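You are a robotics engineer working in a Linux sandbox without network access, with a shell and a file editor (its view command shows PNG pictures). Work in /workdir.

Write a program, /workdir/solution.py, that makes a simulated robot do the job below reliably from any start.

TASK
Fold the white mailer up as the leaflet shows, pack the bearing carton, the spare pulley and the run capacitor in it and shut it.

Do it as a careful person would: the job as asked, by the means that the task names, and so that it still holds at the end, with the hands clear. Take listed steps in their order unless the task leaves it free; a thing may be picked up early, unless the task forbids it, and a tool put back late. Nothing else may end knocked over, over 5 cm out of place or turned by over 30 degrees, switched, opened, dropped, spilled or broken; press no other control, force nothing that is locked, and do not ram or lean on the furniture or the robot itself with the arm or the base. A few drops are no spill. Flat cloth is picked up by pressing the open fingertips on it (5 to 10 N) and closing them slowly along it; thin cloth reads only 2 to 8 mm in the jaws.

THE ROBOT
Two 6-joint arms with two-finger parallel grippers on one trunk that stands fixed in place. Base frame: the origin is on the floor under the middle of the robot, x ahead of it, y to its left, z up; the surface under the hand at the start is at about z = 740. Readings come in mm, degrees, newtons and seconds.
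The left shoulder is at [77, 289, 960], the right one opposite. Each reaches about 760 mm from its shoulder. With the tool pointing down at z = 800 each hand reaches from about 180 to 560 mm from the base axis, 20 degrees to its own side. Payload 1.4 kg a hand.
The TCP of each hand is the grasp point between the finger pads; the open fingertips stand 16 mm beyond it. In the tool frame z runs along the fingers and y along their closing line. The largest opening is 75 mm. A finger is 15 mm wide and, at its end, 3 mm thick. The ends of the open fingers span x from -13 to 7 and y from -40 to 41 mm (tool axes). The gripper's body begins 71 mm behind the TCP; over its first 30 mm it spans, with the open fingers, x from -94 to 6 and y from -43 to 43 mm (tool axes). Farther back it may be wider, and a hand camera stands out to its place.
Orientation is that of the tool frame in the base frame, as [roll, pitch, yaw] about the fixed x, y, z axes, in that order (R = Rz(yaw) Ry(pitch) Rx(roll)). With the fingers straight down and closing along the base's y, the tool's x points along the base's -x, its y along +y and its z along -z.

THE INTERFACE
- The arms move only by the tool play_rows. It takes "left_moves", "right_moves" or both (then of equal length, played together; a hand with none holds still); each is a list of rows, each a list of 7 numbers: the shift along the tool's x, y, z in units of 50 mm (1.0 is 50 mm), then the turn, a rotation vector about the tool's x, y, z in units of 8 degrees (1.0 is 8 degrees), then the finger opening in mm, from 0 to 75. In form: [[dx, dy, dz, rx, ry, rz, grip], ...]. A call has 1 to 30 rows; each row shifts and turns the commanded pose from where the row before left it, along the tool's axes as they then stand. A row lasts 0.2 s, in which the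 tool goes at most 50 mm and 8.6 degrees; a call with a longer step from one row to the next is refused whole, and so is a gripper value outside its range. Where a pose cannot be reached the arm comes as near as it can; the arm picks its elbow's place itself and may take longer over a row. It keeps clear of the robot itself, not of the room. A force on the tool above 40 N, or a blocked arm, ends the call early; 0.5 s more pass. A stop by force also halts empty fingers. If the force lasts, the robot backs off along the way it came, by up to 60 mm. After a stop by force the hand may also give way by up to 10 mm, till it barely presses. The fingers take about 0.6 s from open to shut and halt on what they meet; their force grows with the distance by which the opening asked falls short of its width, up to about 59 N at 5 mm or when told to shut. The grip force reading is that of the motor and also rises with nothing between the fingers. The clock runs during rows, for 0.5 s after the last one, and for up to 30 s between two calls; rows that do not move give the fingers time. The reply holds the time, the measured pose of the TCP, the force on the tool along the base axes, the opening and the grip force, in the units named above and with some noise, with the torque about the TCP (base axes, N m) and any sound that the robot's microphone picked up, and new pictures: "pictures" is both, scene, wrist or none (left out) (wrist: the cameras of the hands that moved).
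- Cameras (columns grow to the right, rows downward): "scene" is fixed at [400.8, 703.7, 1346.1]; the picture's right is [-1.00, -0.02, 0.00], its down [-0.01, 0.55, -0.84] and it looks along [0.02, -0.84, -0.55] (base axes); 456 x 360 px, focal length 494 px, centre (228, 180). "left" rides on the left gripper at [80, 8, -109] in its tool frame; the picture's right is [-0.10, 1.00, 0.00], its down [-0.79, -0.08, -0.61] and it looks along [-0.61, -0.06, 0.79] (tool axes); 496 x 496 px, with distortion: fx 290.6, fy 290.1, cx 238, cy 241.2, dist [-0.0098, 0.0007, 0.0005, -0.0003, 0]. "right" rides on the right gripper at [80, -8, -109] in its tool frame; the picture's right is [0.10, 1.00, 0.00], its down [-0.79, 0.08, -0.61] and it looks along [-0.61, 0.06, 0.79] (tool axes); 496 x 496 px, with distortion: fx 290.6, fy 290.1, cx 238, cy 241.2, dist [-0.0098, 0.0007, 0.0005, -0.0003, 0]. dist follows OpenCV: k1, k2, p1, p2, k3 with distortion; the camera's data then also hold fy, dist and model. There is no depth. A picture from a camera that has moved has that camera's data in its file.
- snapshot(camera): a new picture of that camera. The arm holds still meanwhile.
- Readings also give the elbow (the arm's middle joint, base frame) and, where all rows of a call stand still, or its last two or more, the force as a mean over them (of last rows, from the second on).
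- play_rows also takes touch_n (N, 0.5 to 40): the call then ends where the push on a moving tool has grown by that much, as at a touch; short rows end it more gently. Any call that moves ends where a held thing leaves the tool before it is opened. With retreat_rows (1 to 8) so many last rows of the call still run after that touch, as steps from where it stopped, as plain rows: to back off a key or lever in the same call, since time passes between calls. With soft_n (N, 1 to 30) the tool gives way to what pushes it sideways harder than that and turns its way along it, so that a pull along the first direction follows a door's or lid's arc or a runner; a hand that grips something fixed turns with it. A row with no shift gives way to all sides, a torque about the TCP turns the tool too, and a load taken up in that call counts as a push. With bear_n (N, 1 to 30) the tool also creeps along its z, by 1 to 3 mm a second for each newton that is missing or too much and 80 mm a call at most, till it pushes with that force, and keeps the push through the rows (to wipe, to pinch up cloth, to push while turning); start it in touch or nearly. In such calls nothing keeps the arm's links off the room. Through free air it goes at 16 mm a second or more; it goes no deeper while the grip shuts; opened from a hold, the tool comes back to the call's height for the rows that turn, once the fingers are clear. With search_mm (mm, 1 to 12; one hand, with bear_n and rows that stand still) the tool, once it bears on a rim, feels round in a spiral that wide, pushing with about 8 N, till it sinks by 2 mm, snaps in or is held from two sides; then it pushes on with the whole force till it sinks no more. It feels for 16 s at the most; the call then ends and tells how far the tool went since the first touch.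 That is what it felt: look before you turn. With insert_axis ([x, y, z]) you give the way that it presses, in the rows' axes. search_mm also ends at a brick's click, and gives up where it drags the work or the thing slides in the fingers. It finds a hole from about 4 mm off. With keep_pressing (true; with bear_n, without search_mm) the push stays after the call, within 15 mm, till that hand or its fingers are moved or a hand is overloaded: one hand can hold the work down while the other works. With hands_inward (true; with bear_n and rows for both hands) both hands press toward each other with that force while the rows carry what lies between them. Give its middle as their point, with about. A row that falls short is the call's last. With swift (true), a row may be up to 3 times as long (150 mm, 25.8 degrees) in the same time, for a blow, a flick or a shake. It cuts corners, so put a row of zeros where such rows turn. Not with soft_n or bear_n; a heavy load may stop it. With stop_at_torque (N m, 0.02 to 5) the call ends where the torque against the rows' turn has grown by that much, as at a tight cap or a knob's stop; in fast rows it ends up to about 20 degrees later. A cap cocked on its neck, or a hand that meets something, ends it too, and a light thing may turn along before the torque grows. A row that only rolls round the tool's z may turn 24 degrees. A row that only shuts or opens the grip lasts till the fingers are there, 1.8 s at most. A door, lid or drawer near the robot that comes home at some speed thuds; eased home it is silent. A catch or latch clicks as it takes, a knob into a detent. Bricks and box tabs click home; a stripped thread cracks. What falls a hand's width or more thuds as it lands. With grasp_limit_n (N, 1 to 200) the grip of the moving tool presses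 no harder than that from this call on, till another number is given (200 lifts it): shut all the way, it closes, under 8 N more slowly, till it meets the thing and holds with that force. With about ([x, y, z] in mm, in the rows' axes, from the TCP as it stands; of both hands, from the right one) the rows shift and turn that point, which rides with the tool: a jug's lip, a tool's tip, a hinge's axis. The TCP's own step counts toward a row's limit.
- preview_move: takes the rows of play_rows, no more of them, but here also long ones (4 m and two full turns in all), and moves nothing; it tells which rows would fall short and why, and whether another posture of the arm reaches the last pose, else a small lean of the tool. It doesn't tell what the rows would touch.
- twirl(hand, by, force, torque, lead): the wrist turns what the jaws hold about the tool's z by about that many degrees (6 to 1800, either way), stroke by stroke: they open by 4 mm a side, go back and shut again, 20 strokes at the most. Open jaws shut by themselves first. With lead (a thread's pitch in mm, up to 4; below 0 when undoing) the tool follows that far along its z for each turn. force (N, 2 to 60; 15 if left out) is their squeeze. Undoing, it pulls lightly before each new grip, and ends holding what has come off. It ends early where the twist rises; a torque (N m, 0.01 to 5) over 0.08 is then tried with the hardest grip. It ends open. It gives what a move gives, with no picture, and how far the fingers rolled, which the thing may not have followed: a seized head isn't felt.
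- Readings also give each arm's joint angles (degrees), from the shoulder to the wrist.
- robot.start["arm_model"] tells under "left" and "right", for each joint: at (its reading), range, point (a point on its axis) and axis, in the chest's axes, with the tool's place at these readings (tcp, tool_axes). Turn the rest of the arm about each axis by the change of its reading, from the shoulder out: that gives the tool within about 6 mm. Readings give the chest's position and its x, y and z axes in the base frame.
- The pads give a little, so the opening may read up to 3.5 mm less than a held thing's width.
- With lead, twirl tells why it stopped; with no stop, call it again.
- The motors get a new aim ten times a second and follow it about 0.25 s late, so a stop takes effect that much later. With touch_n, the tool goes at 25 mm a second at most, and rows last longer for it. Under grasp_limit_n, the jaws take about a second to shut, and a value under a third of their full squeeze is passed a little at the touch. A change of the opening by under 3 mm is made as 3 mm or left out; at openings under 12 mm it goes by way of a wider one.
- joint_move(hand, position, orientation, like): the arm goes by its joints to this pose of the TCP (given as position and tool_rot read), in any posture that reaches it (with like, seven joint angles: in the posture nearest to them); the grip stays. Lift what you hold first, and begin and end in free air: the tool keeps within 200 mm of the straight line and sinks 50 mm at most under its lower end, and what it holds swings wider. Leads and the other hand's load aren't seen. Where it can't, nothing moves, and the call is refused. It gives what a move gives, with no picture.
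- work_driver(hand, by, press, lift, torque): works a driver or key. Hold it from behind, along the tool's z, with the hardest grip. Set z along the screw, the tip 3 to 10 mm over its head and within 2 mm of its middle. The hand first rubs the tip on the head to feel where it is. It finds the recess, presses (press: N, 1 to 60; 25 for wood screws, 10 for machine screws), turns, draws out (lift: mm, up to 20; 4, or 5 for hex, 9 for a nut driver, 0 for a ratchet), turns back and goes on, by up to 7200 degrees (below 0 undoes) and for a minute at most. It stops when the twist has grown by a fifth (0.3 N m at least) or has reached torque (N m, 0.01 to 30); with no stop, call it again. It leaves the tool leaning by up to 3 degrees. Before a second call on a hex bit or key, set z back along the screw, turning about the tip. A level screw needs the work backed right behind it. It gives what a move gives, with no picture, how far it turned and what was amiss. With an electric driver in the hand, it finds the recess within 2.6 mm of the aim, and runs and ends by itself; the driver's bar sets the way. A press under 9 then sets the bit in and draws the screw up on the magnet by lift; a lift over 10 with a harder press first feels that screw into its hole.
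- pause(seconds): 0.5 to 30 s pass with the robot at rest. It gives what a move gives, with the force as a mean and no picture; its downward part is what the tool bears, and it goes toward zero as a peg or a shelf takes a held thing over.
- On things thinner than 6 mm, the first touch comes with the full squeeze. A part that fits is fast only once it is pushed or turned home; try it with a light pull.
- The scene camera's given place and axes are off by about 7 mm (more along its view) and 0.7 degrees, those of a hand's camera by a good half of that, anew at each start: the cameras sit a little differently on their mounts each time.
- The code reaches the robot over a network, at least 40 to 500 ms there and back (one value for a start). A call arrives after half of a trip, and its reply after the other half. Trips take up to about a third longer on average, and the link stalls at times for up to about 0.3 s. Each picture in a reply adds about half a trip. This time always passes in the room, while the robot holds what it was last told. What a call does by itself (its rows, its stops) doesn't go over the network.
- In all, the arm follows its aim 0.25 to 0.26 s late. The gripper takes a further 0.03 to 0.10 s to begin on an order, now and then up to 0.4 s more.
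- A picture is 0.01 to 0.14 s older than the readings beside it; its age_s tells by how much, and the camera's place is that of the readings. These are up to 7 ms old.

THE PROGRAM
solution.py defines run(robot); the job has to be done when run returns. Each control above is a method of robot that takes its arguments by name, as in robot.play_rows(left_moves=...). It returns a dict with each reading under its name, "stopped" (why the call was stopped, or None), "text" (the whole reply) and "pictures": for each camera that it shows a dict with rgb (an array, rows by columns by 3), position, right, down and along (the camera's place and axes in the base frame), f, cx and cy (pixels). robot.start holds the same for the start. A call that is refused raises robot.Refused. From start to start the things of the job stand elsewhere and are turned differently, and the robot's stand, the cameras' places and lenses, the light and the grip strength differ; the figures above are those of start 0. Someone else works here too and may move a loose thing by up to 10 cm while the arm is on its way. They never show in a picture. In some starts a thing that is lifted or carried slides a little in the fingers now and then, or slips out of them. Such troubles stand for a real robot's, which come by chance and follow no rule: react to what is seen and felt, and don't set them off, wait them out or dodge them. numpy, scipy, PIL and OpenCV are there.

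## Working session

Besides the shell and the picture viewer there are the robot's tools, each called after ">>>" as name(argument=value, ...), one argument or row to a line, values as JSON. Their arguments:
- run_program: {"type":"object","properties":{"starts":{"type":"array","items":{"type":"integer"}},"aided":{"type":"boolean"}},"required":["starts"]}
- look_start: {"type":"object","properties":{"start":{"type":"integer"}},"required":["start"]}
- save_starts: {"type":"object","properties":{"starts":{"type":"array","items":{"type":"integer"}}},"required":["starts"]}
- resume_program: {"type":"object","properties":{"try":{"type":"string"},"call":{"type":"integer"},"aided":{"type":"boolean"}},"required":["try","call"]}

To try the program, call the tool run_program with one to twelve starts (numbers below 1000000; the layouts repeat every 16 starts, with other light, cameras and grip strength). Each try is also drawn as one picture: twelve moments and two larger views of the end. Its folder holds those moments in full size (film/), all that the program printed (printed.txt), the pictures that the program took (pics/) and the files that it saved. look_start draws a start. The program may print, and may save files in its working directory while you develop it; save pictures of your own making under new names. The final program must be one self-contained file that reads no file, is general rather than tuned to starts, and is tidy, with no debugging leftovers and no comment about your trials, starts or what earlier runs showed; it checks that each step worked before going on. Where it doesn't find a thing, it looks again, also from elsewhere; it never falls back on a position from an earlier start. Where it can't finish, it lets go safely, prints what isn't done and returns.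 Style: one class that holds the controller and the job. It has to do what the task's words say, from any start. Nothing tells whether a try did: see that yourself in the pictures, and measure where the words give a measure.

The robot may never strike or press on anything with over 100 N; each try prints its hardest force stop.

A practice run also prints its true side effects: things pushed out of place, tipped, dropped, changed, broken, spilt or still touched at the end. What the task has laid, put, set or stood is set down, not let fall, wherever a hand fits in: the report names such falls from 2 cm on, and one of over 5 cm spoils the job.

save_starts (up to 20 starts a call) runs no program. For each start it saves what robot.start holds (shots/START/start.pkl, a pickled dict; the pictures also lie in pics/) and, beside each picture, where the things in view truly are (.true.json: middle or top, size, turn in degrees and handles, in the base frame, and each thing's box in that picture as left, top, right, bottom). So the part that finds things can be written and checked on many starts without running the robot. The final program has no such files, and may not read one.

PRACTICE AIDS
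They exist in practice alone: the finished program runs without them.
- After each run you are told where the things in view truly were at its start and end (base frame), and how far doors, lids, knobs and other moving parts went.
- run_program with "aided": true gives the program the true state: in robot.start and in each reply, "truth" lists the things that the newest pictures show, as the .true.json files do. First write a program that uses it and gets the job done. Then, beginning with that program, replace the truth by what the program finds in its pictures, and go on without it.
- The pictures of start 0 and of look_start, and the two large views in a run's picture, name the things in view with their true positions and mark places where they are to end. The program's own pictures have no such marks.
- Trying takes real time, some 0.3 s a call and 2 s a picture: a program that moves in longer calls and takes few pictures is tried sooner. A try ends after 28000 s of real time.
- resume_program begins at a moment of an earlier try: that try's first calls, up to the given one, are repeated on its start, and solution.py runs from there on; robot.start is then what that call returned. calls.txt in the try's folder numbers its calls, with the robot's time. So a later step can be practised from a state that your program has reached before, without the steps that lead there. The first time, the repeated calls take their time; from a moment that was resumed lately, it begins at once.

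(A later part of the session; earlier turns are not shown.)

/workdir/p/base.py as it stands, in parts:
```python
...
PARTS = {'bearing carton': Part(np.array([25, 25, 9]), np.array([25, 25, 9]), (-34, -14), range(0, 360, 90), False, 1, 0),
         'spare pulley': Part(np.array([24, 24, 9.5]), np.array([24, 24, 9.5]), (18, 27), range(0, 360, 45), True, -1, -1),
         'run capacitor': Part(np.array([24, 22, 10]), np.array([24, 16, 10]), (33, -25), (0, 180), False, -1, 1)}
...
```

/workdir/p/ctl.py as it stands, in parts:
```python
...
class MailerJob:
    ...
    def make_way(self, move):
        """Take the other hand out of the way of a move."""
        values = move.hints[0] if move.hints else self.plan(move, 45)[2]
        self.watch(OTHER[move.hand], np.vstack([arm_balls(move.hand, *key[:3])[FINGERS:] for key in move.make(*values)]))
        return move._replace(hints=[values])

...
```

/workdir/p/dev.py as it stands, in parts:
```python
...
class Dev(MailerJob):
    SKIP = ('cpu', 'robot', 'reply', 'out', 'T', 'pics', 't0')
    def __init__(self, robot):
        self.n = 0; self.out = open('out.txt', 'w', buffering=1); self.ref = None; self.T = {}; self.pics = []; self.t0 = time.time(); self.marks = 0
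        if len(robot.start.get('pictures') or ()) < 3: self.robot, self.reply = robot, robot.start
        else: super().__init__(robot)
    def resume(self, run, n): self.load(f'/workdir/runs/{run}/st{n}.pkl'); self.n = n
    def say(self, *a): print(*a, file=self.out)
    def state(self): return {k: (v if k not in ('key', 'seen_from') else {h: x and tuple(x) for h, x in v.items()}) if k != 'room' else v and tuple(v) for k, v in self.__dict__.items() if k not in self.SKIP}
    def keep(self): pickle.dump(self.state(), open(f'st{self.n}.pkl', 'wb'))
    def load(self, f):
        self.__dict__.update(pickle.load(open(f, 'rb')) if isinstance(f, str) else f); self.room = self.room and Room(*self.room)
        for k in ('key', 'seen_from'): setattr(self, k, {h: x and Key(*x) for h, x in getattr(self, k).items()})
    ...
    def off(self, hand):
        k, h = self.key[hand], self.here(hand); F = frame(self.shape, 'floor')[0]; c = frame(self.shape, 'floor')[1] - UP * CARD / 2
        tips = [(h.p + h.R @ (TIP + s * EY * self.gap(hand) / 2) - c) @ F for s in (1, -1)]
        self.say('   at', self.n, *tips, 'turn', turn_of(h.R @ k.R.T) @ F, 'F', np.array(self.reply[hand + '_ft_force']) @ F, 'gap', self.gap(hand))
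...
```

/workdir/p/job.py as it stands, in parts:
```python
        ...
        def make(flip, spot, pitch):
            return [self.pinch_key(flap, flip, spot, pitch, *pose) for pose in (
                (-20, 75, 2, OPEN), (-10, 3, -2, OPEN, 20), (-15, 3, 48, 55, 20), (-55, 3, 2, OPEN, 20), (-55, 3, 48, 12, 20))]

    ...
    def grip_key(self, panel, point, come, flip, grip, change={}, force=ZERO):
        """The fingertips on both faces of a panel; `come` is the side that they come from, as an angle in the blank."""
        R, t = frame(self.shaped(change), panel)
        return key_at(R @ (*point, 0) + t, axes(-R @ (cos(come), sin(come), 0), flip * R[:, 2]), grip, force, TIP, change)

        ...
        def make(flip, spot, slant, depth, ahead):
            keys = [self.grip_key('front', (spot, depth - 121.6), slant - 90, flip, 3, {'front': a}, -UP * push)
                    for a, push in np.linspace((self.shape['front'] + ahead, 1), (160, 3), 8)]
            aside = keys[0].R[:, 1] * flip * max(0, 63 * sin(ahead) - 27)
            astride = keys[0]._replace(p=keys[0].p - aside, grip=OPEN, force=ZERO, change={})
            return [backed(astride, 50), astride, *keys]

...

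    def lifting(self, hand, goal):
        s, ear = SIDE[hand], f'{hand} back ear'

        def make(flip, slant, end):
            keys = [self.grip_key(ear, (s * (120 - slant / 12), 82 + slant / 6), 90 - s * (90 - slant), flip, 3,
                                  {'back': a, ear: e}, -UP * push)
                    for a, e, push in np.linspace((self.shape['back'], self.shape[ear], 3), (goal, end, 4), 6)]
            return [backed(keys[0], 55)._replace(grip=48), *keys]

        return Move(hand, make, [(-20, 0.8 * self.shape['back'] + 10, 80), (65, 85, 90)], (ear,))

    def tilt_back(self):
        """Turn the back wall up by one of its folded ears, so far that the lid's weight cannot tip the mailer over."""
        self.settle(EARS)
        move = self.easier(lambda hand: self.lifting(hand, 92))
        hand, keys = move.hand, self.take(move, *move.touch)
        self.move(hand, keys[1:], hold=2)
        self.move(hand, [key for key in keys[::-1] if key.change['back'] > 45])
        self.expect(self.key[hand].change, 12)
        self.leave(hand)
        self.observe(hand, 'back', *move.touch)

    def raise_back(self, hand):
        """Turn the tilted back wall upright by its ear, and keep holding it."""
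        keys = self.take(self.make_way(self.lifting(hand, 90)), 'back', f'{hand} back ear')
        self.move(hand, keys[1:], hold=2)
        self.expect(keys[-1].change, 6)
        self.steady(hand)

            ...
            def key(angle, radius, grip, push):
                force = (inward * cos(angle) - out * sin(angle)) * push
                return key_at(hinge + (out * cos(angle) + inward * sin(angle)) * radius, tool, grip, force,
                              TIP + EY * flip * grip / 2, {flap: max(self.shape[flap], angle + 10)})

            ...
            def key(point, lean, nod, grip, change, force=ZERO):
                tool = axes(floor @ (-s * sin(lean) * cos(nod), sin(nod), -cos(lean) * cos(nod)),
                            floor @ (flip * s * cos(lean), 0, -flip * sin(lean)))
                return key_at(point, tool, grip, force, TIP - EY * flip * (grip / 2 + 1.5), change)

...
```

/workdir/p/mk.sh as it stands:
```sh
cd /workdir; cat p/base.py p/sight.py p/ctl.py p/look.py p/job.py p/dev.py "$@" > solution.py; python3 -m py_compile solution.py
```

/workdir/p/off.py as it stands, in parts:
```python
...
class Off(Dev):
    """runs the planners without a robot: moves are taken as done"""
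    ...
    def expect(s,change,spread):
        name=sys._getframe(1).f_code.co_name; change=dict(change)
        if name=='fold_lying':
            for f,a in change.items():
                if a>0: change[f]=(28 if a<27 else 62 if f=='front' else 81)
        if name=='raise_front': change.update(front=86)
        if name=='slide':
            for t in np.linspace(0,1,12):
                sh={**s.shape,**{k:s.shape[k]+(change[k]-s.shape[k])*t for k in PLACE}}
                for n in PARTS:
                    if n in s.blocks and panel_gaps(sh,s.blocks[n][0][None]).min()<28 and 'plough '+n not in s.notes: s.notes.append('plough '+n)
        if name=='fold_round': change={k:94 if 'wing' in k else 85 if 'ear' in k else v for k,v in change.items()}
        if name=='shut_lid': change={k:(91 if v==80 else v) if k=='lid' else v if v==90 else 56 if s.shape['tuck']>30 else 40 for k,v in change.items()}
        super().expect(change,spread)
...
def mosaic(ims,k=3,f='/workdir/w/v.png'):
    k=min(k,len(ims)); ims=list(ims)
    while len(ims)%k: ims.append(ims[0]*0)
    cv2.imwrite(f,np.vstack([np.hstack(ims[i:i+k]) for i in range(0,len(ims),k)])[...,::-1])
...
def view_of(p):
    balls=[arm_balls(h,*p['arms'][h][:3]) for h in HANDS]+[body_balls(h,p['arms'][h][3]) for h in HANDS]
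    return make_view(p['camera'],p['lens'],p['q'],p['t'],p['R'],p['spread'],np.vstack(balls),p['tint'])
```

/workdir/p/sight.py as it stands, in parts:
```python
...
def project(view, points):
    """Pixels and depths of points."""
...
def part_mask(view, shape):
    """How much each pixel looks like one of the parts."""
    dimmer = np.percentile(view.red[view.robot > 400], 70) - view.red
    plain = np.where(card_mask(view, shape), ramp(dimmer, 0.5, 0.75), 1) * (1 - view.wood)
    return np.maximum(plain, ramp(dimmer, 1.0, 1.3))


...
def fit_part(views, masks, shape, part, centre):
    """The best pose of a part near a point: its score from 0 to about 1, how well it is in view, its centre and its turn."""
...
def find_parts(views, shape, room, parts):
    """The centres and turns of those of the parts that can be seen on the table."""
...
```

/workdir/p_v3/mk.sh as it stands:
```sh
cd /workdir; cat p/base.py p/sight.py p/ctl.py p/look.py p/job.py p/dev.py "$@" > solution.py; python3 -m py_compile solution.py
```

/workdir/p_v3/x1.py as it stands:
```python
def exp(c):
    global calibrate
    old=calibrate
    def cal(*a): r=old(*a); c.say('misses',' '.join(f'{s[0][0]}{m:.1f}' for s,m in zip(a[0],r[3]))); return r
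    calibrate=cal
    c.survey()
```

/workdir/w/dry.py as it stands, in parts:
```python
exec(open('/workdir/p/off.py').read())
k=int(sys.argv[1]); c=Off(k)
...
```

>>> run_program(
  starts=[2,3,9,6,7,13],
  aided=true,
)

```text
start 2: the program crashed; ended at 91 s after 42 calls; force stops 0; side effects: none; picture: runs/052_start2/film.png
truly, at the start (base frame, mm): white mailer middle [319.0, -343.0, 741.0], turned -118.0 degrees; bearing carton middle [552.0, -261.0, 749.0], turned 9.0 degrees; white mailer inside top [323.0, -345.0, 743.0], turned -118.0 degrees; spare pulley middle [681.0, -288.0, 749.0], turned -32.0 degrees; run capacitor middle [576.0, 7.0, 750.0], turned -114.0 degrees; white mailer front wall middle [240.0, -301.0, 741.0], turned to 0.0 degrees (shut 90.0, open 0.0); white mailer left front ear middle [295.0, -199.0, 741.0], turned to -0.0 degrees (shut 90.0, open 0.0); white mailer left outer wall middle [378.0, -232.0, 741.0], turned to -0.0 degrees (shut 90.0, open 0.0); white mailer back wall middle [400.0, -385.0, 741.0], turned to -0.0 degrees (shut 90.0, open 0.0); white mailer right front ear middle [186.0, -404.0, 741.0], turned to -0.0 degrees (shut 90.0, open 0.0); white mailer left wall top middle [394.0, -202.0, 741.0], turned to 0.0 degrees (shut 90.0, open 0.0); white mailer right outer wall middle [261.0, -453.0, 741.0], turned to -0.0 degrees (shut 90.0, open 0.0); white mailer left back ear middle [453.0, -282.0, 741.0], turned to 0.0 degrees (shut 90.0, open 0.0); white mailer left inner wall middle [410.0, -171.0, 741.0], turned to 0.0 degrees (shut 90.0, open 0.0); white mailer right wall top middle [245.0, -484.0, 741.0], turned to 0.0 degrees (shut 90.0, open 0.0); white mailer right back ear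 middle [344.0, -487.0, 741.0], turned to 0.0 degrees (shut 90.0, open 0.0)
truly, at the end (base frame, mm): white mailer middle [319.0, -343.0, 741.0], turned -118.0 degrees; bearing carton middle [552.0, -261.0, 749.0], turned 9.0 degrees; white mailer inside top [323.0, -345.0, 743.0], turned -118.0 degrees; spare pulley middle [681.0, -288.0, 749.0], turned -32.0 degrees; run capacitor middle [576.0, 7.0, 750.0], turned -114.0 degrees; white mailer front wall middle [240.0, -301.0, 741.0], turned to 0.0 degrees (shut 90.0, open 0.0); white mailer left front ear middle [295.0, -199.0, 741.0], turned to -0.0 degrees (shut 90.0, open 0.0); white mailer left outer wall middle [378.0, -232.0, 741.0], turned to -0.0 degrees (shut 90.0, open 0.0); white mailer right front ear middle [186.0, -404.0, 741.0], turned to -0.0 degrees (shut 90.0, open 0.0); white mailer left wall top middle [394.0, -202.0, 741.0], turned to 0.0 degrees (shut 90.0, open 0.0); white mailer back wall middle [400.0, -385.0, 741.0], turned to -0.0 degrees (shut 90.0, open 0.0); white mailer right outer wall middle [261.0, -453.0, 741.0], turned to -0.0 degrees (shut 90.0, open 0.0); white mailer left inner wall middle [410.0, -171.0, 741.0], turned to 0.0 degrees (shut 90.0, open 0.0); white mailer left back ear middle [453.0, -282.0, 741.0], turned to 0.0 degrees (shut 90.0, open 0.0); white mailer right wall top middle [245.0, -484.0, 741.0], turned to 0.0 degrees (shut 90.0, open 0.0); white mailer right back ear middle [344.0, -487.0, 741.0], turned to 0.0 degrees (shut 90.0, open 0.0)
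truly, parts that move: white mailer front wall turns from 90 (shut) to 0 (open) degrees: 0 at the start, 0 to 0 on the way, 0 at the end; white mailer left front ear turns from 90 (shut) to 0 (open) degrees: -0 at the start, -0 to -0 on the way, -0 at the end; white mailer left outer wall turns from 90 (shut) to 0 (open) degrees: -0 at the start, -0 to -0 on the way, -0 at the end; white mailer back wall turns from 90 (shut) to 0 (open) degrees: -0 at the start, -0 to -0 on the way, -0 at the end; white mailer right front ear turns from 90 (shut) to 0 (open) degrees: -0 at the start, -0 to -0 on the way, -0 at the end; white mailer left wall top turns from 90 (shut) to 0 (open) degrees: 0 at the start, 0 to 0 on the way, 0 at the end; white mailer right outer wall turns from 90 (shut) to 0 (open) degrees: -0 at the start, -0 to -0 on the way, -0 at the end; white mailer left back ear turns from 90 (shut) to 0 (open) degrees: 0 at the start, 0 to 0 on the way, 0 at the end
Traceback (most recent call last):
  File "solution.py", line 1974, in run
    c.keep(); c.say('END', c.n, f'{time.time()-c.t0:.0f}s, in calls {c.cpu:.0f}s')
    ~~~~~~^^
  File "solution.py", line 1905, in keep
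    def keep(self): pickle.dump(self.state(), open(f'st{self.n}.pkl', 'wb'))
                    ~~~~~~~~~~~^^^^^^^^^^^^^^^^^^^^^^^^^^^^^^^^^^^^^^^^^^^^^
AttributeError: Can't get local object 'exp.<locals>.chunked'

start 3: the program crashed; ended at 91 s after 41 calls; force stops 0; side effects: none; picture: runs/052_start3/film.png
truly, at the start (base frame, mm): white mailer middle [400.0, -198.0, 741.0], turned -119.0 degrees; bearing carton middle [587.0, 159.0, 749.0], turned -116.0 degrees; white mailer inside top [403.0, -200.0, 743.0], turned -119.0 degrees; spare pulley middle [696.0, -112.0, 749.0], turned -81.0 degrees; run capacitor middle [488.0, 90.0, 750.0], turned 167.0 degrees; white mailer front wall middle [321.0, -154.0, 741.0], turned to 0.0 degrees (shut 90.0, open 0.0); white mailer right front ear middle [265.0, -256.0, 741.0], turned to -0.0 degrees (shut 90.0, open 0.0); white mailer right outer wall middle [339.0, -307.0, 741.0], turned to -0.0 degrees (shut 90.0, open 0.0); white mailer right wall top middle [322.0, -338.0, 741.0], turned to 0.0 degrees (shut 90.0, open 0.0); white mailer back wall middle [479.0, -242.0, 741.0], turned to -0.0 degrees (shut 90.0, open 0.0); white mailer right back ear middle [421.0, -343.0, 741.0], turned to 0.0 degrees (shut 90.0, open 0.0); white mailer left front ear middle [378.0, -53.0, 741.0], turned to -0.0 degrees (shut 90.0, open 0.0); white mailer right inner wall middle [305.0, -368.0, 741.0], turned to 0.0 degrees (shut 90.0, open 0.0); white mailer left outer wall middle [460.0, -89.0, 741.0], turned to -0.0 degrees (shut 90.0, open 0.0); white mailer left wall top middle [477.0, -58.0, 741.0], turned to 0.0 degrees (shut 90.0, open 0.0); white mailer left back ear middle [534.0,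 -140.0, 741.0], turned to 0.0 degrees (shut 90.0, open 0.0)
truly, at the end (base frame, mm): white mailer middle [400.0, -198.0, 741.0], turned -119.0 degrees; bearing carton middle [587.0, 159.0, 749.0], turned -116.0 degrees; white mailer inside top [403.0, -200.0, 743.0], turned -119.0 degrees; spare pulley middle [696.0, -112.0, 749.0], turned -81.0 degrees; run capacitor middle [488.0, 90.0, 750.0], turned 167.0 degrees; white mailer front wall middle [321.0, -154.0, 741.0], turned to 0.0 degrees (shut 90.0, open 0.0); white mailer right front ear middle [265.0, -256.0, 741.0], turned to -0.0 degrees (shut 90.0, open 0.0); white mailer right outer wall middle [339.0, -307.0, 741.0], turned to -0.0 degrees (shut 90.0, open 0.0); white mailer right wall top middle [322.0, -338.0, 741.0], turned to 0.0 degrees (shut 90.0, open 0.0); white mailer left front ear middle [378.0, -53.0, 741.0], turned to -0.0 degrees (shut 90.0, open 0.0); white mailer back wall middle [479.0, -242.0, 741.0], turned to -0.0 degrees (shut 90.0, open 0.0); white mailer right inner wall middle [305.0, -368.0, 741.0], turned to 0.0 degrees (shut 90.0, open 0.0); white mailer left outer wall middle [460.0, -89.0, 741.0], turned to -0.0 degrees (shut 90.0, open 0.0); white mailer right back ear middle [421.0, -343.0, 741.0], turned to 0.0 degrees (shut 90.0, open 0.0); white mailer left wall top middle [477.0, -58.0, 741.0], turned to 0.0 degrees (shut 90.0, open 0.0); white mailer left back ear middle [534.0, -140.0, 741.0], turned to 0.0 degrees (shut 90.0, open 0.0)
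truly, parts that move: white mailer front wall turns from 90 (shut) to 0 (open) degrees: 0 at the start, 0 to 0 on the way, 0 at the end; white mailer right front ear turns from 90 (shut) to 0 (open) degrees: -0 at the start, -0 to -0 on the way, -0 at the end; white mailer right outer wall turns from 90 (shut) to 0 (open) degrees: -0 at the start, -0 to -0 on the way, -0 at the end; white mailer right wall top turns from 90 (shut) to 0 (open) degrees: 0 at the start, 0 to 0 on the way, 0 at the end; white mailer back wall turns from 90 (shut) to 0 (open) degrees: -0 at the start, -0 to -0 on the way, -0 at the end; white mailer right back ear turns from 90 (shut) to 0 (open) degrees: 0 at the start, 0 to 0 on the way, 0 at the end; white mailer left front ear turns from 90 (shut) to 0 (open) degrees: -0 at the start, -0 to -0 on the way, -0 at the end; white mailer right inner wall turns from 90 (shut) to 0 (open) degrees: 0 at the start, 0 to 0 on the way, 0 at the end
Traceback (most recent call last):
  File "solution.py", line 1974, in run
    c.keep(); c.say('END', c.n, f'{time.time()-c.t0:.0f}s, in calls {c.cpu:.0f}s')
    ~~~~~~^^
  File "solution.py", line 1905, in keep
    def keep(self): pickle.dump(self.state(), open(f'st{self.n}.pkl', 'wb'))
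                    ~~~~~~~~~~~^^^^^^^^^^^^^^^^^^^^^^^^^^^^^^^^^^^^^^^^^^^^^
AttributeError: Can't get local object 'exp.<locals>.chunked'

start 9: the program crashed; ended at 75 s after 37 calls; force stops 0; side effects: none; picture: runs/052_start9/film.png
truly, at the start (base frame, mm): white mailer middle [326.0, -196.0, 741.0], turned -162.0 degrees; bearing carton middle [663.0, -6.0, 749.0], turned -21.0 degrees; white mailer inside top [327.0, -199.0, 743.0], turned -162.0 degrees; spare pulley middle [735.0, -198.0, 749.0], turned 52.0 degrees; run capacitor middle [614.0, 66.0, 750.0], turned -118.0 degrees; white mailer back wall middle [353.0, -282.0, 741.0], turned to -0.0 degrees (shut 90.0, open 0.0); white mailer right outer wall middle [207.0, -234.0, 741.0], turned to -0.0 degrees (shut 90.0, open 0.0); white mailer right back ear middle [242.0, -316.0, 741.0], turned to 0.0 degrees (shut 90.0, open 0.0); white mailer front wall middle [298.0, -110.0, 741.0], turned to 0.0 degrees (shut 90.0, open 0.0); white mailer right wall top middle [173.0, -245.0, 741.0], turned to 0.0 degrees (shut 90.0, open 0.0); white mailer left outer wall middle [444.0, -157.0, 741.0], turned to -0.0 degrees (shut 90.0, open 0.0); white mailer left back ear middle [463.0, -245.0, 741.0], turned to 0.0 degrees (shut 90.0, open 0.0); white mailer lid middle [381.0, -366.0, 741.0], turned to -0.0 degrees (shut 90.0, open 0.0); white mailer right front ear middle [188.0, -146.0, 741.0], turned to -0.0 degrees (shut 90.0, open 0.0); white mailer right lid wing middle [281.0, -399.0, 741.0], turned to 0.0 degrees (shut 90.0, open 0.0); white mailer right inner wall middle [141.0, -255.0, 741.0], turned to 0.0 degrees (shut 90.0, open 0.0)
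truly, at the end (base frame, mm): white mailer middle [326.0, -196.0, 741.0], turned -162.0 degrees; bearing carton middle [663.0, -6.0, 749.0], turned -21.0 degrees; white mailer inside top [327.0, -199.0, 743.0], turned -162.0 degrees; spare pulley middle [735.0, -198.0, 749.0], turned 52.0 degrees; run capacitor middle [614.0, 66.0, 750.0], turned -118.0 degrees; white mailer front wall middle [298.0, -110.0, 741.0], turned to 0.0 degrees (shut 90.0, open 0.0); white mailer left front ear middle [409.0, -75.0, 741.0], turned to -0.0 degrees (shut 90.0, open 0.0); white mailer left outer wall middle [444.0, -157.0, 741.0], turned to -0.0 degrees (shut 90.0, open 0.0); white mailer left wall top middle [478.0, -147.0, 741.0], turned to 0.0 degrees (shut 90.0, open 0.0); white mailer right front ear middle [188.0, -146.0, 741.0], turned to -0.0 degrees (shut 90.0, open 0.0); white mailer back wall middle [353.0, -282.0, 741.0], turned to -0.0 degrees (shut 90.0, open 0.0); white mailer right outer wall middle [207.0, -234.0, 741.0], turned to -0.0 degrees (shut 90.0, open 0.0); white mailer left inner wall middle [510.0, -136.0, 741.0], turned to 0.0 degrees (shut 90.0, open 0.0); white mailer left back ear middle [463.0, -245.0, 741.0], turned to 0.0 degrees (shut 90.0, open 0.0); white mailer right wall top middle [173.0, -245.0, 741.0], turned to 0.0 degrees (shut 90.0, open 0.0); white mailer right back ear middle [242.0, -316.0, 741.0], turned to 0.0 degrees (shut 90.0, open 0.0)
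truly, parts that move: white mailer back wall turns from 90 (shut) to 0 (open) degrees: -0 at the start, -0 to -0 on the way, -0 at the end; white mailer right outer wall turns from 90 (shut) to 0 (open) degrees: -0 at the start, -0 to -0 on the way, -0 at the end; white mailer right back ear turns from 90 (shut) to 0 (open) degrees: 0 at the start, 0 to 0 on the way, 0 at the end; white mailer front wall turns from 90 (shut) to 0 (open) degrees: 0 at the start, 0 to 0 on the way, 0 at the end; white mailer right wall top turns from 90 (shut) to 0 (open) degrees: 0 at the start, 0 to 0 on the way, 0 at the end; white mailer left outer wall turns from 90 (shut) to 0 (open) degrees: -0 at the start, -0 to -0 on the way, -0 at the end; white mailer left back ear turns from 90 (shut) to 0 (open) degrees: 0 at the start, 0 to 0 on the way, 0 at the end; white mailer lid turns from 90 (shut) to 0 (open) degrees: -0 at the start, -0 to -0 on the way, -0 at the end
Traceback (most recent call last):
  File "solution.py", line 1974, in run
    c.keep(); c.say('END', c.n, f'{time.time()-c.t0:.0f}s, in calls {c.cpu:.0f}s')
    ~~~~~~^^
  File "solution.py", line 1905, in keep
    def keep(self): pickle.dump(self.state(), open(f'st{self.n}.pkl', 'wb'))
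                    ~~~~~~~~~~~^^^^^^^^^^^^^^^^^^^^^^^^^^^^^^^^^^^^^^^^^^^^^
AttributeError: Can't get local object 'exp.<locals>.chunked'

start 6: the program crashed; ended at 80 s after 41 calls; force stops 0; side effects: none; picture: runs/052_start6/film.png
truly, at the start (base frame, mm): white mailer middle [330.0, -189.0, 741.0], turned -158.0 degrees; bearing carton middle [659.0, -232.0, 749.0], turned -117.0 degrees; white mailer inside top [332.0, -193.0, 743.0], turned -158.0 degrees; spare pulley middle [633.0, -75.0, 749.0], turned -42.0 degrees; run capacitor middle [514.0, 59.0, 750.0], turned 7.0 degrees; white mailer right back ear middle [256.0, -316.0, 741.0], turned to 0.0 degrees (shut 90.0, open 0.0); white mailer back wall middle [364.0, -273.0, 741.0], turned to -0.0 degrees (shut 90.0, open 0.0); white mailer right outer wall middle [214.0, -237.0, 741.0], turned to -0.0 degrees (shut 90.0, open 0.0); white mailer right wall top middle [182.0, -250.0, 741.0], turned to 0.0 degrees (shut 90.0, open 0.0); white mailer right lid wing middle [301.0, -396.0, 741.0], turned to 0.0 degrees (shut 90.0, open 0.0); white mailer lid middle [398.0, -355.0, 741.0], turned to -0.0 degrees (shut 90.0, open 0.0); white mailer right inner wall middle [150.0, -263.0, 741.0], turned to 0.0 degrees (shut 90.0, open 0.0); white mailer right front ear middle [189.0, -151.0, 741.0], turned to -0.0 degrees (shut 90.0, open 0.0); white mailer front wall middle [296.0, -106.0, 741.0], turned to 0.0 degrees (shut 90.0, open 0.0); white mailer left back ear middle [471.0, -228.0, 741.0], turned to 0.0 degrees (shut 90.0, open 0.0); white mailer left outer wall middle [446.0, -142.0, 741.0], turned to -0.0 degrees (shut 90.0, open 0.0)
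truly, at the end (base frame, mm): white mailer middle [330.0, -189.0, 741.0], turned -158.0 degrees; bearing carton middle [659.0, -232.0, 749.0], turned -117.0 degrees; white mailer inside top [332.0, -193.0, 743.0], turned -158.0 degrees; spare pulley middle [633.0, -75.0, 749.0], turned -42.0 degrees; run capacitor middle [514.0, 59.0, 750.0], turned 7.0 degrees; white mailer left back ear middle [471.0, -228.0, 741.0], turned to 0.0 degrees (shut 90.0, open 0.0); white mailer left outer wall middle [446.0, -142.0, 741.0], turned to -0.0 degrees (shut 90.0, open 0.0); white mailer left wall top middle [478.0, -129.0, 741.0], turned to 0.0 degrees (shut 90.0, open 0.0); white mailer left lid wing middle [496.0, -316.0, 741.0], turned to 0.0 degrees (shut 90.0, open 0.0); white mailer back wall middle [364.0, -273.0, 741.0], turned to -0.0 degrees (shut 90.0, open 0.0); white mailer left inner wall middle [510.0, -116.0, 741.0], turned to 0.0 degrees (shut 90.0, open 0.0); white mailer lid middle [398.0, -355.0, 741.0], turned to -0.0 degrees (shut 90.0, open 0.0); white mailer left front ear middle [404.0, -63.0, 741.0], turned to -0.0 degrees (shut 90.0, open 0.0); white mailer front wall middle [296.0, -106.0, 741.0], turned to 0.0 degrees (shut 90.0, open 0.0); white mailer tuck flap middle [430.0, -434.0, 741.0], turned to -0.0 degrees (shut 90.0, open 0.0); white mailer right back ear middle [256.0, -316.0, 741.0], turned to 0.0 degrees (shut 90.0, open 0.0)
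truly, parts that move: white mailer right back ear turns from 90 (shut) to 0 (open) degrees: 0 at the start, 0 to 0 on the way, 0 at the end; white mailer back wall turns from 90 (shut) to 0 (open) degrees: -0 at the start, -0 to -0 on the way, -0 at the end; white mailer right outer wall turns from 90 (shut) to 0 (open) degrees: -0 at the start, -0 to -0 on the way, -0 at the end; white mailer right wall top turns from 90 (shut) to 0 (open) degrees: 0 at the start, 0 to 0 on the way, 0 at the end; white mailer right lid wing turns from 90 (shut) to 0 (open) degrees: 0 at the start, 0 to 0 on the way, 0 at the end; white mailer lid turns from 90 (shut) to 0 (open) degrees: -0 at the start, -0 to -0 on the way, -0 at the end; white mailer right inner wall turns from 90 (shut) to 0 (open) degrees: 0 at the start, 0 to 0 on the way, 0 at the end; white mailer right front ear turns from 90 (shut) to 0 (open) degrees: -0 at the start, -0 to -0 on the way, -0 at the end
Traceback (most recent call last):
  File "solution.py", line 1974, in run
    c.keep(); c.say('END', c.n, f'{time.time()-c.t0:.0f}s, in calls {c.cpu:.0f}s')
    ~~~~~~^^
  File "solution.py", line 1905, in keep
    def keep(self): pickle.dump(self.state(), open(f'st{self.n}.pkl', 'wb'))
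                    ~~~~~~~~~~~^^^^^^^^^^^^^^^^^^^^^^^^^^^^^^^^^^^^^^^^^^^^^
AttributeError: Can't get local object 'exp.<locals>.chunked'

start 7: the program crashed; ended at 92 s after 40 calls; force stops 0; side effects: none; picture: runs/052_start7/film.png
truly, at the start (base frame, mm): white mailer middle [375.0, -196.0, 741.0], turned -138.0 degrees; bearing carton middle [743.0, -108.0, 749.0], turned -103.0 degrees; white mailer inside top [378.0, -199.0, 743.0], turned -138.0 degrees; spare pulley middle [684.0, 42.0, 749.0], turned -55.0 degrees; run capacitor middle [539.0, 53.0, 750.0], turned 41.0 degrees; white mailer front wall middle [315.0, -129.0, 741.0], turned to 0.0 degrees (shut 90.0, open 0.0); white mailer right outer wall middle [282.0, -279.0, 741.0], turned to -0.0 degrees (shut 90.0, open 0.0); white mailer right front ear middle [229.0, -207.0, 741.0], turned to -0.0 degrees (shut 90.0, open 0.0); white mailer back wall middle [436.0, -263.0, 741.0], turned to -0.0 degrees (shut 90.0, open 0.0); white mailer right wall top middle [256.0, -302.0, 741.0], turned to 0.0 degrees (shut 90.0, open 0.0); white mailer right back ear middle [348.0, -340.0, 741.0], turned to 0.0 degrees (shut 90.0, open 0.0); white mailer right inner wall middle [231.0, -325.0, 741.0], turned to 0.0 degrees (shut 90.0, open 0.0); white mailer left outer wall middle [468.0, -112.0, 741.0], turned to -0.0 degrees (shut 90.0, open 0.0); white mailer left front ear middle [402.0, -52.0, 741.0], turned to -0.0 degrees (shut 90.0, open 0.0); white mailer left back ear middle [521.0, -185.0, 741.0], turned to 0.0 degrees (shut 90.0, open 0.0); white mailer lid middle [495.0, -330.0, 741.0], turned to -0.0 degrees (shut 90.0, open 0.0)
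truly, at the end (base frame, mm): white mailer middle [375.0, -196.0, 741.0], turned -138.0 degrees; bearing carton middle [743.0, -108.0, 749.0], turned -103.0 degrees; white mailer inside top [378.0, -199.0, 743.0], turned -138.0 degrees; spare pulley middle [684.0, 42.0, 749.0], turned -55.0 degrees; run capacitor middle [539.0, 53.0, 750.0], turned 41.0 degrees; white mailer left back ear middle [521.0, -185.0, 741.0], turned to 0.0 degrees (shut 90.0, open 0.0); white mailer left outer wall middle [468.0, -112.0, 741.0], turned to -0.0 degrees (shut 90.0, open 0.0); white mailer left wall top middle [494.0, -89.0, 741.0], turned to 0.0 degrees (shut 90.0, open 0.0); white mailer left lid wing middle [574.0, -260.0, 741.0], turned to 0.0 degrees (shut 90.0, open 0.0); white mailer back wall middle [436.0, -263.0, 741.0], turned to -0.0 degrees (shut 90.0, open 0.0); white mailer left inner wall middle [520.0, -66.0, 741.0], turned to 0.0 degrees (shut 90.0, open 0.0); white mailer lid middle [495.0, -330.0, 741.0], turned to -0.0 degrees (shut 90.0, open 0.0); white mailer left front ear middle [402.0, -52.0, 741.0], turned to -0.0 degrees (shut 90.0, open 0.0); white mailer front wall middle [315.0, -129.0, 741.0], turned to 0.0 degrees (shut 90.0, open 0.0); white mailer tuck flap middle [552.0, -393.0, 741.0], turned to -0.0 degrees (shut 90.0, open 0.0); white mailer right back ear middle [348.0, -340.0, 741.0], turned to 0.0 degrees (shut 90.0, open 0.0)
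truly, parts that move: white mailer front wall turns from 90 (shut) to 0 (open) degrees: 0 at the start, 0 to 0 on the way, 0 at the end; white mailer right outer wall turns from 90 (shut) to 0 (open) degrees: -0 at the start, -0 to -0 on the way, -0 at the end; white mailer right front ear turns from 90 (shut) to 0 (open) degrees: -0 at the start, -0 to -0 on the way, -0 at the end; white mailer back wall turns from 90 (shut) to 0 (open) degrees: -0 at the start, -0 to -0 on the way, -0 at the end; white mailer right wall top turns from 90 (shut) to 0 (open) degrees: 0 at the start, 0 to 0 on the way, 0 at the end; white mailer right back ear turns from 90 (shut) to 0 (open) degrees: 0 at the start, 0 to 0 on the way, 0 at the end; white mailer right inner wall turns from 90 (shut) to 0 (open) degrees: 0 at the start, 0 to 0 on the way, 0 at the end; white mailer left outer wall turns from 90 (shut) to 0 (open) degrees: -0 at the start, -0 to -0 on the way, -0 at the end
Traceback (most recent call last):
  File "solution.py", line 1974, in run
    c.keep(); c.say('END', c.n, f'{time.time()-c.t0:.0f}s, in calls {c.cpu:.0f}s')
    ~~~~~~^^
  File "solution.py", line 1905, in keep
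    def keep(self): pickle.dump(self.state(), open(f'st{self.n}.pkl', 'wb'))
                    ~~~~~~~~~~~^^^^^^^^^^^^^^^^^^^^^^^^^^^^^^^^^^^^^^^^^^^^^
AttributeError: Can't get local object 'exp.<locals>.chunked'

start 13: the program crashed; ended at 82 s after 40 calls; force stops 0; side effects: none; picture: runs/052_start13/film.png
truly, at the start (base frame, mm): white mailer middle [397.0, -221.0, 741.0], turned -166.0 degrees; bearing carton middle [508.0, 82.0, 749.0], turned 50.0 degrees; white mailer inside top [398.0, -225.0, 743.0], turned -166.0 degrees; spare pulley middle [631.0, 51.0, 749.0], turned 122.0 degrees; run capacitor middle [579.0, 144.0, 750.0], turned -42.0 degrees; white mailer front wall middle [376.0, -133.0, 741.0], turned to 0.0 degrees (shut 90.0, open 0.0); white mailer right front ear middle [263.0, -161.0, 741.0], turned to -0.0 degrees (shut 90.0, open 0.0); white mailer right outer wall middle [275.0, -250.0, 741.0], turned to -0.0 degrees (shut 90.0, open 0.0); white mailer right wall top middle [241.0, -258.0, 741.0], turned to 0.0 degrees (shut 90.0, open 0.0); white mailer back wall middle [418.0, -309.0, 741.0], turned to -0.0 degrees (shut 90.0, open 0.0); white mailer right back ear middle [305.0, -335.0, 741.0], turned to 0.0 degrees (shut 90.0, open 0.0); white mailer right inner wall middle [208.0, -266.0, 741.0], turned to 0.0 degrees (shut 90.0, open 0.0); white mailer left front ear middle [489.0, -107.0, 741.0], turned to -0.0 degrees (shut 90.0, open 0.0); white mailer left outer wall middle [518.0, -191.0, 741.0], turned to -0.0 degrees (shut 90.0, open 0.0); white mailer left back ear middle [531.0, -280.0, 741.0], turned to 0.0 degrees (shut 90.0, open 0.0); white mailer left wall top middle [552.0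, -183.0, 741.0], turned to 0.0 degrees (shut 90.0, open 0.0)
truly, at the end (base frame, mm): white mailer middle [397.0, -221.0, 741.0], turned -166.0 degrees; bearing carton middle [508.0, 82.0, 749.0], turned 50.0 degrees; white mailer inside top [398.0, -225.0, 743.0], turned -166.0 degrees; spare pulley middle [631.0, 51.0, 749.0], turned 122.0 degrees; run capacitor middle [579.0, 144.0, 750.0], turned -42.0 degrees; white mailer left back ear middle [531.0, -280.0, 741.0], turned to 0.0 degrees (shut 90.0, open 0.0); white mailer left outer wall middle [518.0, -191.0, 741.0], turned to -0.0 degrees (shut 90.0, open 0.0); white mailer left wall top middle [552.0, -183.0, 741.0], turned to 0.0 degrees (shut 90.0, open 0.0); white mailer left lid wing middle [542.0, -371.0, 741.0], turned to 0.0 degrees (shut 90.0, open 0.0); white mailer back wall middle [418.0, -309.0, 741.0], turned to -0.0 degrees (shut 90.0, open 0.0); white mailer left inner wall middle [586.0, -175.0, 741.0], turned to 0.0 degrees (shut 90.0, open 0.0); white mailer lid middle [439.0, -395.0, 741.0], turned to -0.0 degrees (shut 90.0, open 0.0); white mailer left front ear middle [489.0, -107.0, 741.0], turned to -0.0 degrees (shut 90.0, open 0.0); white mailer front wall middle [376.0, -133.0, 741.0], turned to 0.0 degrees (shut 90.0, open 0.0); leaflet middle [659.0, -460.0, 883.0], turned -135.0 degrees; white mailer tuck flap middle [459.0, -478.0, 741.0], turned to -0.0 degrees (shut 90.0, open 0.0)
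truly, parts that move: white mailer front wall turns from 90 (shut) to 0 (open) degrees: 0 at the start, 0 to 0 on the way, 0 at the end; white mailer right front ear turns from 90 (shut) to 0 (open) degrees: -0 at the start, -0 to -0 on the way, -0 at the end; white mailer right outer wall turns from 90 (shut) to 0 (open) degrees: -0 at the start, -0 to -0 on the way, -0 at the end; white mailer right wall top turns from 90 (shut) to 0 (open) degrees: 0 at the start, 0 to 0 on the way, 0 at the end; white mailer back wall turns from 90 (shut) to 0 (open) degrees: -0 at the start, -0 to -0 on the way, -0 at the end; white mailer right back ear turns from 90 (shut) to 0 (open) degrees: 0 at the start, 0 to 0 on the way, 0 at the end; white mailer right inner wall turns from 90 (shut) to 0 (open) degrees: 0 at the start, 0 to 0 on the way, 0 at the end; white mailer left front ear turns from 90 (shut) to 0 (open) degrees: -0 at the start, -0 to -0 on the way, -0 at the end
Traceback (most recent call last):
  File "solution.py", line 1974, in run
    c.keep(); c.say('END', c.n, f'{time.time()-c.t0:.0f}s, in calls {c.cpu:.0f}s')
    ~~~~~~^^
  File "solution.py", line 1905, in keep
    def keep(self): pickle.dump(self.state(), open(f'st{self.n}.pkl', 'wb'))
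                    ~~~~~~~~~~~^^^^^^^^^^^^^^^^^^^^^^^^^^^^^^^^^^^^^^^^^^^^^
AttributeError: Can't get local object 'exp.<locals>.chunked'
```

```bash
cd /workdir; for d in runs/052_*; do echo $d $(stat -c %w $d | cut -c12-19) $(stat -c %y $d/pics | cut -c12-19) $(stat -c %y $d | cut -c12-19) $(grep -a SURVEY $d/out.txt | cut -c1-150); done; grep -h "^#" runs/052_*/out.txt | cut -c1-120
```

```text
runs/052_start13 09:37:19 09:39:04 09:39:21 SURVEY 39 [ 397.7 -219.4 -166.5] ref [ 0.9 1.8 -0.2] room -136 [-667.5 307.5 -207.5 287.5 -257.5] 107s
runs/052_start2 09:37:18 09:39:09 09:39:24 SURVEY 41 [ 322.8 -340.3 -117.8] ref [2. 2. 0.] room -136 [-662.5 312.5 -182.5 307.5 -227.5] 112s
runs/052_start3 09:37:13 09:39:07 09:39:26 SURVEY 40 [ 399. -201.9 -119.4] ref [-0.4 -3.1 -0.2] room -135 [-657.5 327.5 -187.5 307.5 -247.5] spa:290/0 115s
runs/052_start6 09:37:54 09:39:28 09:39:43 SURVEY 40 [ 326.4 -188.5 -158.1] ref [-3. 1.8 -0.3] room -136 [-642.5 327.5 -147.5 352.5 -197.5] 95s
runs/052_start7 09:37:53 09:39:29 09:39:44 SURVEY 39 [ 375.1 -189.3 -137.8] ref [-2.1 4.1 0.3] room -134 [-667.5 312.5 -172.5 332.5 -352.5] 97s
runs/052_start9 09:37:14 09:38:45 09:39:04 SURVEY 36 [ 330.1 -199.4 -161.8] ref [ 3.3 -6. 0.2] room -136 [-647.5 322.5 -142.5 347.5 -207.5] run:8/-11 93s
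# 36 l 2 [ 397 -220 -166]   run? 
# 38 l 2 [ 322 -341 -118]   run? 
# 37 l 2 [ 398 -202 -119]   bea:24/29 spa:290/0 run? 
# 36 l 2 [ 326 -189 -158]   spa? 
# 36 l 2 [ 374 -190 -138]   bea:8/-2 spa? 
# 36 l 2 [ 330 -200 -162]   run:8/-11 
```

```bash
cd /workdir && python3 - <<'E'
s=open('p/job.py').read()
s=s.replace("""    def lifting(self, hand, goal):""","""    def lifting(self, hand, goals):""")
s=s.replace("""        def make(flip, slant, end):
            keys = [self.grip_key(ear""","""        def make(flip, slant, end, goal):
            keys = [self.grip_key(ear""")
s=s.replace("[(-20, 0.8 * self.shape['back'] + 10, 80), (65, 85, 90)], (ear,))","[(-20, 0.8 * self.shape['back'] + 10, 80), (65, 85, 90), goals], (ear,))")
s=s.replace("self.lifting(hand, 92))","self.lifting(hand, (70 if self.shape['back'] < 20 else 88, 95, 95)))")
s=s.replace("self.make_way(self.lifting(hand, 90))","self.make_way(self.lifting(hand, (90, 90, 90)))")
s=s.replace("if key.change['back'] > 45])","if key.change['back'] > 0.45 * keys[-1].change['back']])")
open('p/job.py','w').write(s)
s=open('p/dev.py').read()
s=s.replace("SKIP = ('cpu',","SKIP = ('play', 'settle', 'cpu',")
open('p/dev.py','w').write(s)
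s=open('p/off.py').read()
s=s.replace("        if name=='raise_front'","        if name=='tilt_back': change['back']=0.59*sys._getframe(1).f_locals['keys'][-1].change['back']-12\n        if name=='raise_front'")
open('p/off.py','w').write(s)
E
for k in 5 8 15 0 11 14; do python3 w/dry.py $k 2>&1 | grep -A2 "lifting" | grep "lifting\|room" | cut -c1-150 | head -12; echo; done
```

```text
  plan r lifting [42.2 11.7] 1 [19.7 90.  70. ]
  plan r lifting [22.4  9.3] 1 [44.9 90.  91.9]
  plan r lifting [ 5.1 11.6] 1 [46.2 85.2 90. ]

  plan r lifting [62.3  7.1] 1 [ 9.5 88.7 70.6]
  plan r lifting [ 0.8 15.4] 1 [43.  83.5 94.3]
  plan l lifting [ 6.6 11.1] -1 [45.7 85.1 90. ]

  plan l lifting [17.2  6.8] -1 [26.  86.3 76.9]
  plan l lifting [ 0.3 17.2] -1 [43.3 87.1 95. ]
  plan l lifting [ 5.7 11.4] -1 [46.  85.1 90. ]

  plan r lifting [13.9 15.3] 1 [20.9 86.5 78.3]
  plan r lifting [5.8 7.4] 1 [46.  85.2 90. ]

  plan r lifting [16.6 14.7] 1 [24.4 89.7 77.7]
  plan r lifting [ 0.9 14.6] 1 [45.4 87.2 95. ]
  plan r lifting [ 5.2 11.5] 1 [46.1 85.2 90. ]

  plan r lifting [21.3 10.7] 1 [31.6 90.  79.6]
  plan r lifting [ 5.4 10.2] 1 [46.2 85.3 90. ]
```

```bash
cd /workdir && cat w/tp.py; ls runs/052_start3/*.pkl; cat runs/052_start3/out.txt | cut -c1-200
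```

```text
exec(open('/workdir/p/off.py').read())
def survey_views(run):
    D=pickle.load(open(run+'/survey.pkl','rb')); c=Off(sorted(glob.glob(run+'/st*.pkl'),key=lambda f:int(f.split('/st')[-1][:-4]))[0],True); V=[]
    for p in D['pics']:
        p=dict(p); cam=p['camera']; p['tint']=c.tint[cam]
        p['t'],p['R']=c.scene if cam=='scene' else camera_pose(cam,p['q'],c.error[cam],c.mount[cam]); V.append(view_of(p))
    return c,V,D['T']
def tpos(c,T,n): return turn(UP*c.ref[2])@T[n]['centre']+(*c.ref[:2],0)
if __name__=='__main__' and len(sys.argv)>1:
  for run in sys.argv[1:]:
    c,V,T=survey_views(glob.glob(f'/workdir/runs/{run}')[0]); M=[part_mask(v,c.shape) for v in V]; t=time.time()
    print(run,len(V),{n[:3]:(p[0].round(),round(p[2],2)) for n,p in find_parts(V,c.shape,c.room,PARTS).items()},time.time()-t)
    for n in PARTS:
        print(' ',n,tpos(c,T,n).round(),[np.round(fit_part(V,M,c.shape,m,tpos(c,T,n))[:2],2).tolist() for m in PARTS],'in state',c.blocks.get(n,[0])[0])
runs/052_start3/ob37.pkl
runs/052_start3/se40.pkl
runs/052_start3/st40.pkl
runs/052_start3/st41.pkl
runs/052_start3/survey.pkl
# 37 l 2 [ 398 -202 -119]   bea:24/29 spa:290/0 run? 
  SEARCH 40 ['run'] 2 spa:290/0
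SURVEY 40 [ 399.  -201.9 -119.4] ref [-0.4 -3.1 -0.2] room -135 [-657.5  327.5 -187.5  307.5 -247.5] spa:290/0 115s
front
  plan r pinching q11 gap38 (1, 1) [35.  0.]
t('#',c.shape[flap],file=F)
    ~~~~~~~~~~~~^^^^^^
  File "solution.py", line 1303, in fold_lying
    key, angle = partial(self.pinch_key, flap, *self.approach(move, flap)), max(self.shape[flap], 0)
                                                ~~~~~~~~~~~~~^^^^^^^^^^^^
  File "solution.py", line 1128, in approach
    self.observe(hand, *needed)
    ~~~~~~~~~~~~^^^^^^^^^^^^^^^
  File "solution.py", line 1962, in observe
    self.T = {}; self.pics = []; before = self.state(); before = pickle.loads(pickle.dumps(before)); n0 = self.n
                                                                              ~~~~~~~~~~~~^^^^^^^^
AttributeError: Can't get local object 'exp.<locals>.chunked'
```

```bash
cd /workdir && sh p/mk.sh p/x1.py && cat > w/t2.py <<'E'
exec(open('/workdir/p/off.py').read())
D=pickle.load(open(sys.argv[1],'rb')); c=Off(D['before'],True); c.shape=D.get('after',c.shape); V=[view_of(p) for p in D['pics']]
S=Off(sys.argv[2],True); ims=[]
F=find_parts(V,c.shape,c.room,PARTS); print({n:(p[0].round(),round(p[2],2)) for n,p in F.items()}); M=[part_mask(v,c.shape) for v in V]
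for n,p in F.items(): print(n,[np.round(fit_part([v],[m],c.shape,n,p[0])[:2],2) for v,m in zip(V,M)])
for v,m in zip(V,M):
    im=v.lens['rgb'].copy(); im[v.robot<400]=im[v.robot<400]//2+np.array([60,0,60],'u1')
    for n,p in F.items(): cv2.circle(im,tuple(project(v,p[0])[0].round().astype(int).tolist()),14,{'b':(0,0,255),'s':(255,0,0),'r':(0,200,0)}[n[0]],1)
    ims.append(cv2.resize(im,(496,496)))
mosaic(ims)
E
python3 w/t2.py runs/052_start3/ob37.pkl runs/052_start3/st40.pkl
```

```text
{'bearing carton': (array([583., 132., 749.]), np.float64(0.79)), 'run capacitor': (array([489.,  89., 750.]), np.float64(1.02))}
bearing carton [array([0.7, 0.2]), array([0.8, 0.4])]
run capacitor [array([1.1, 0.6]), array([0.9, 0.5])]
```

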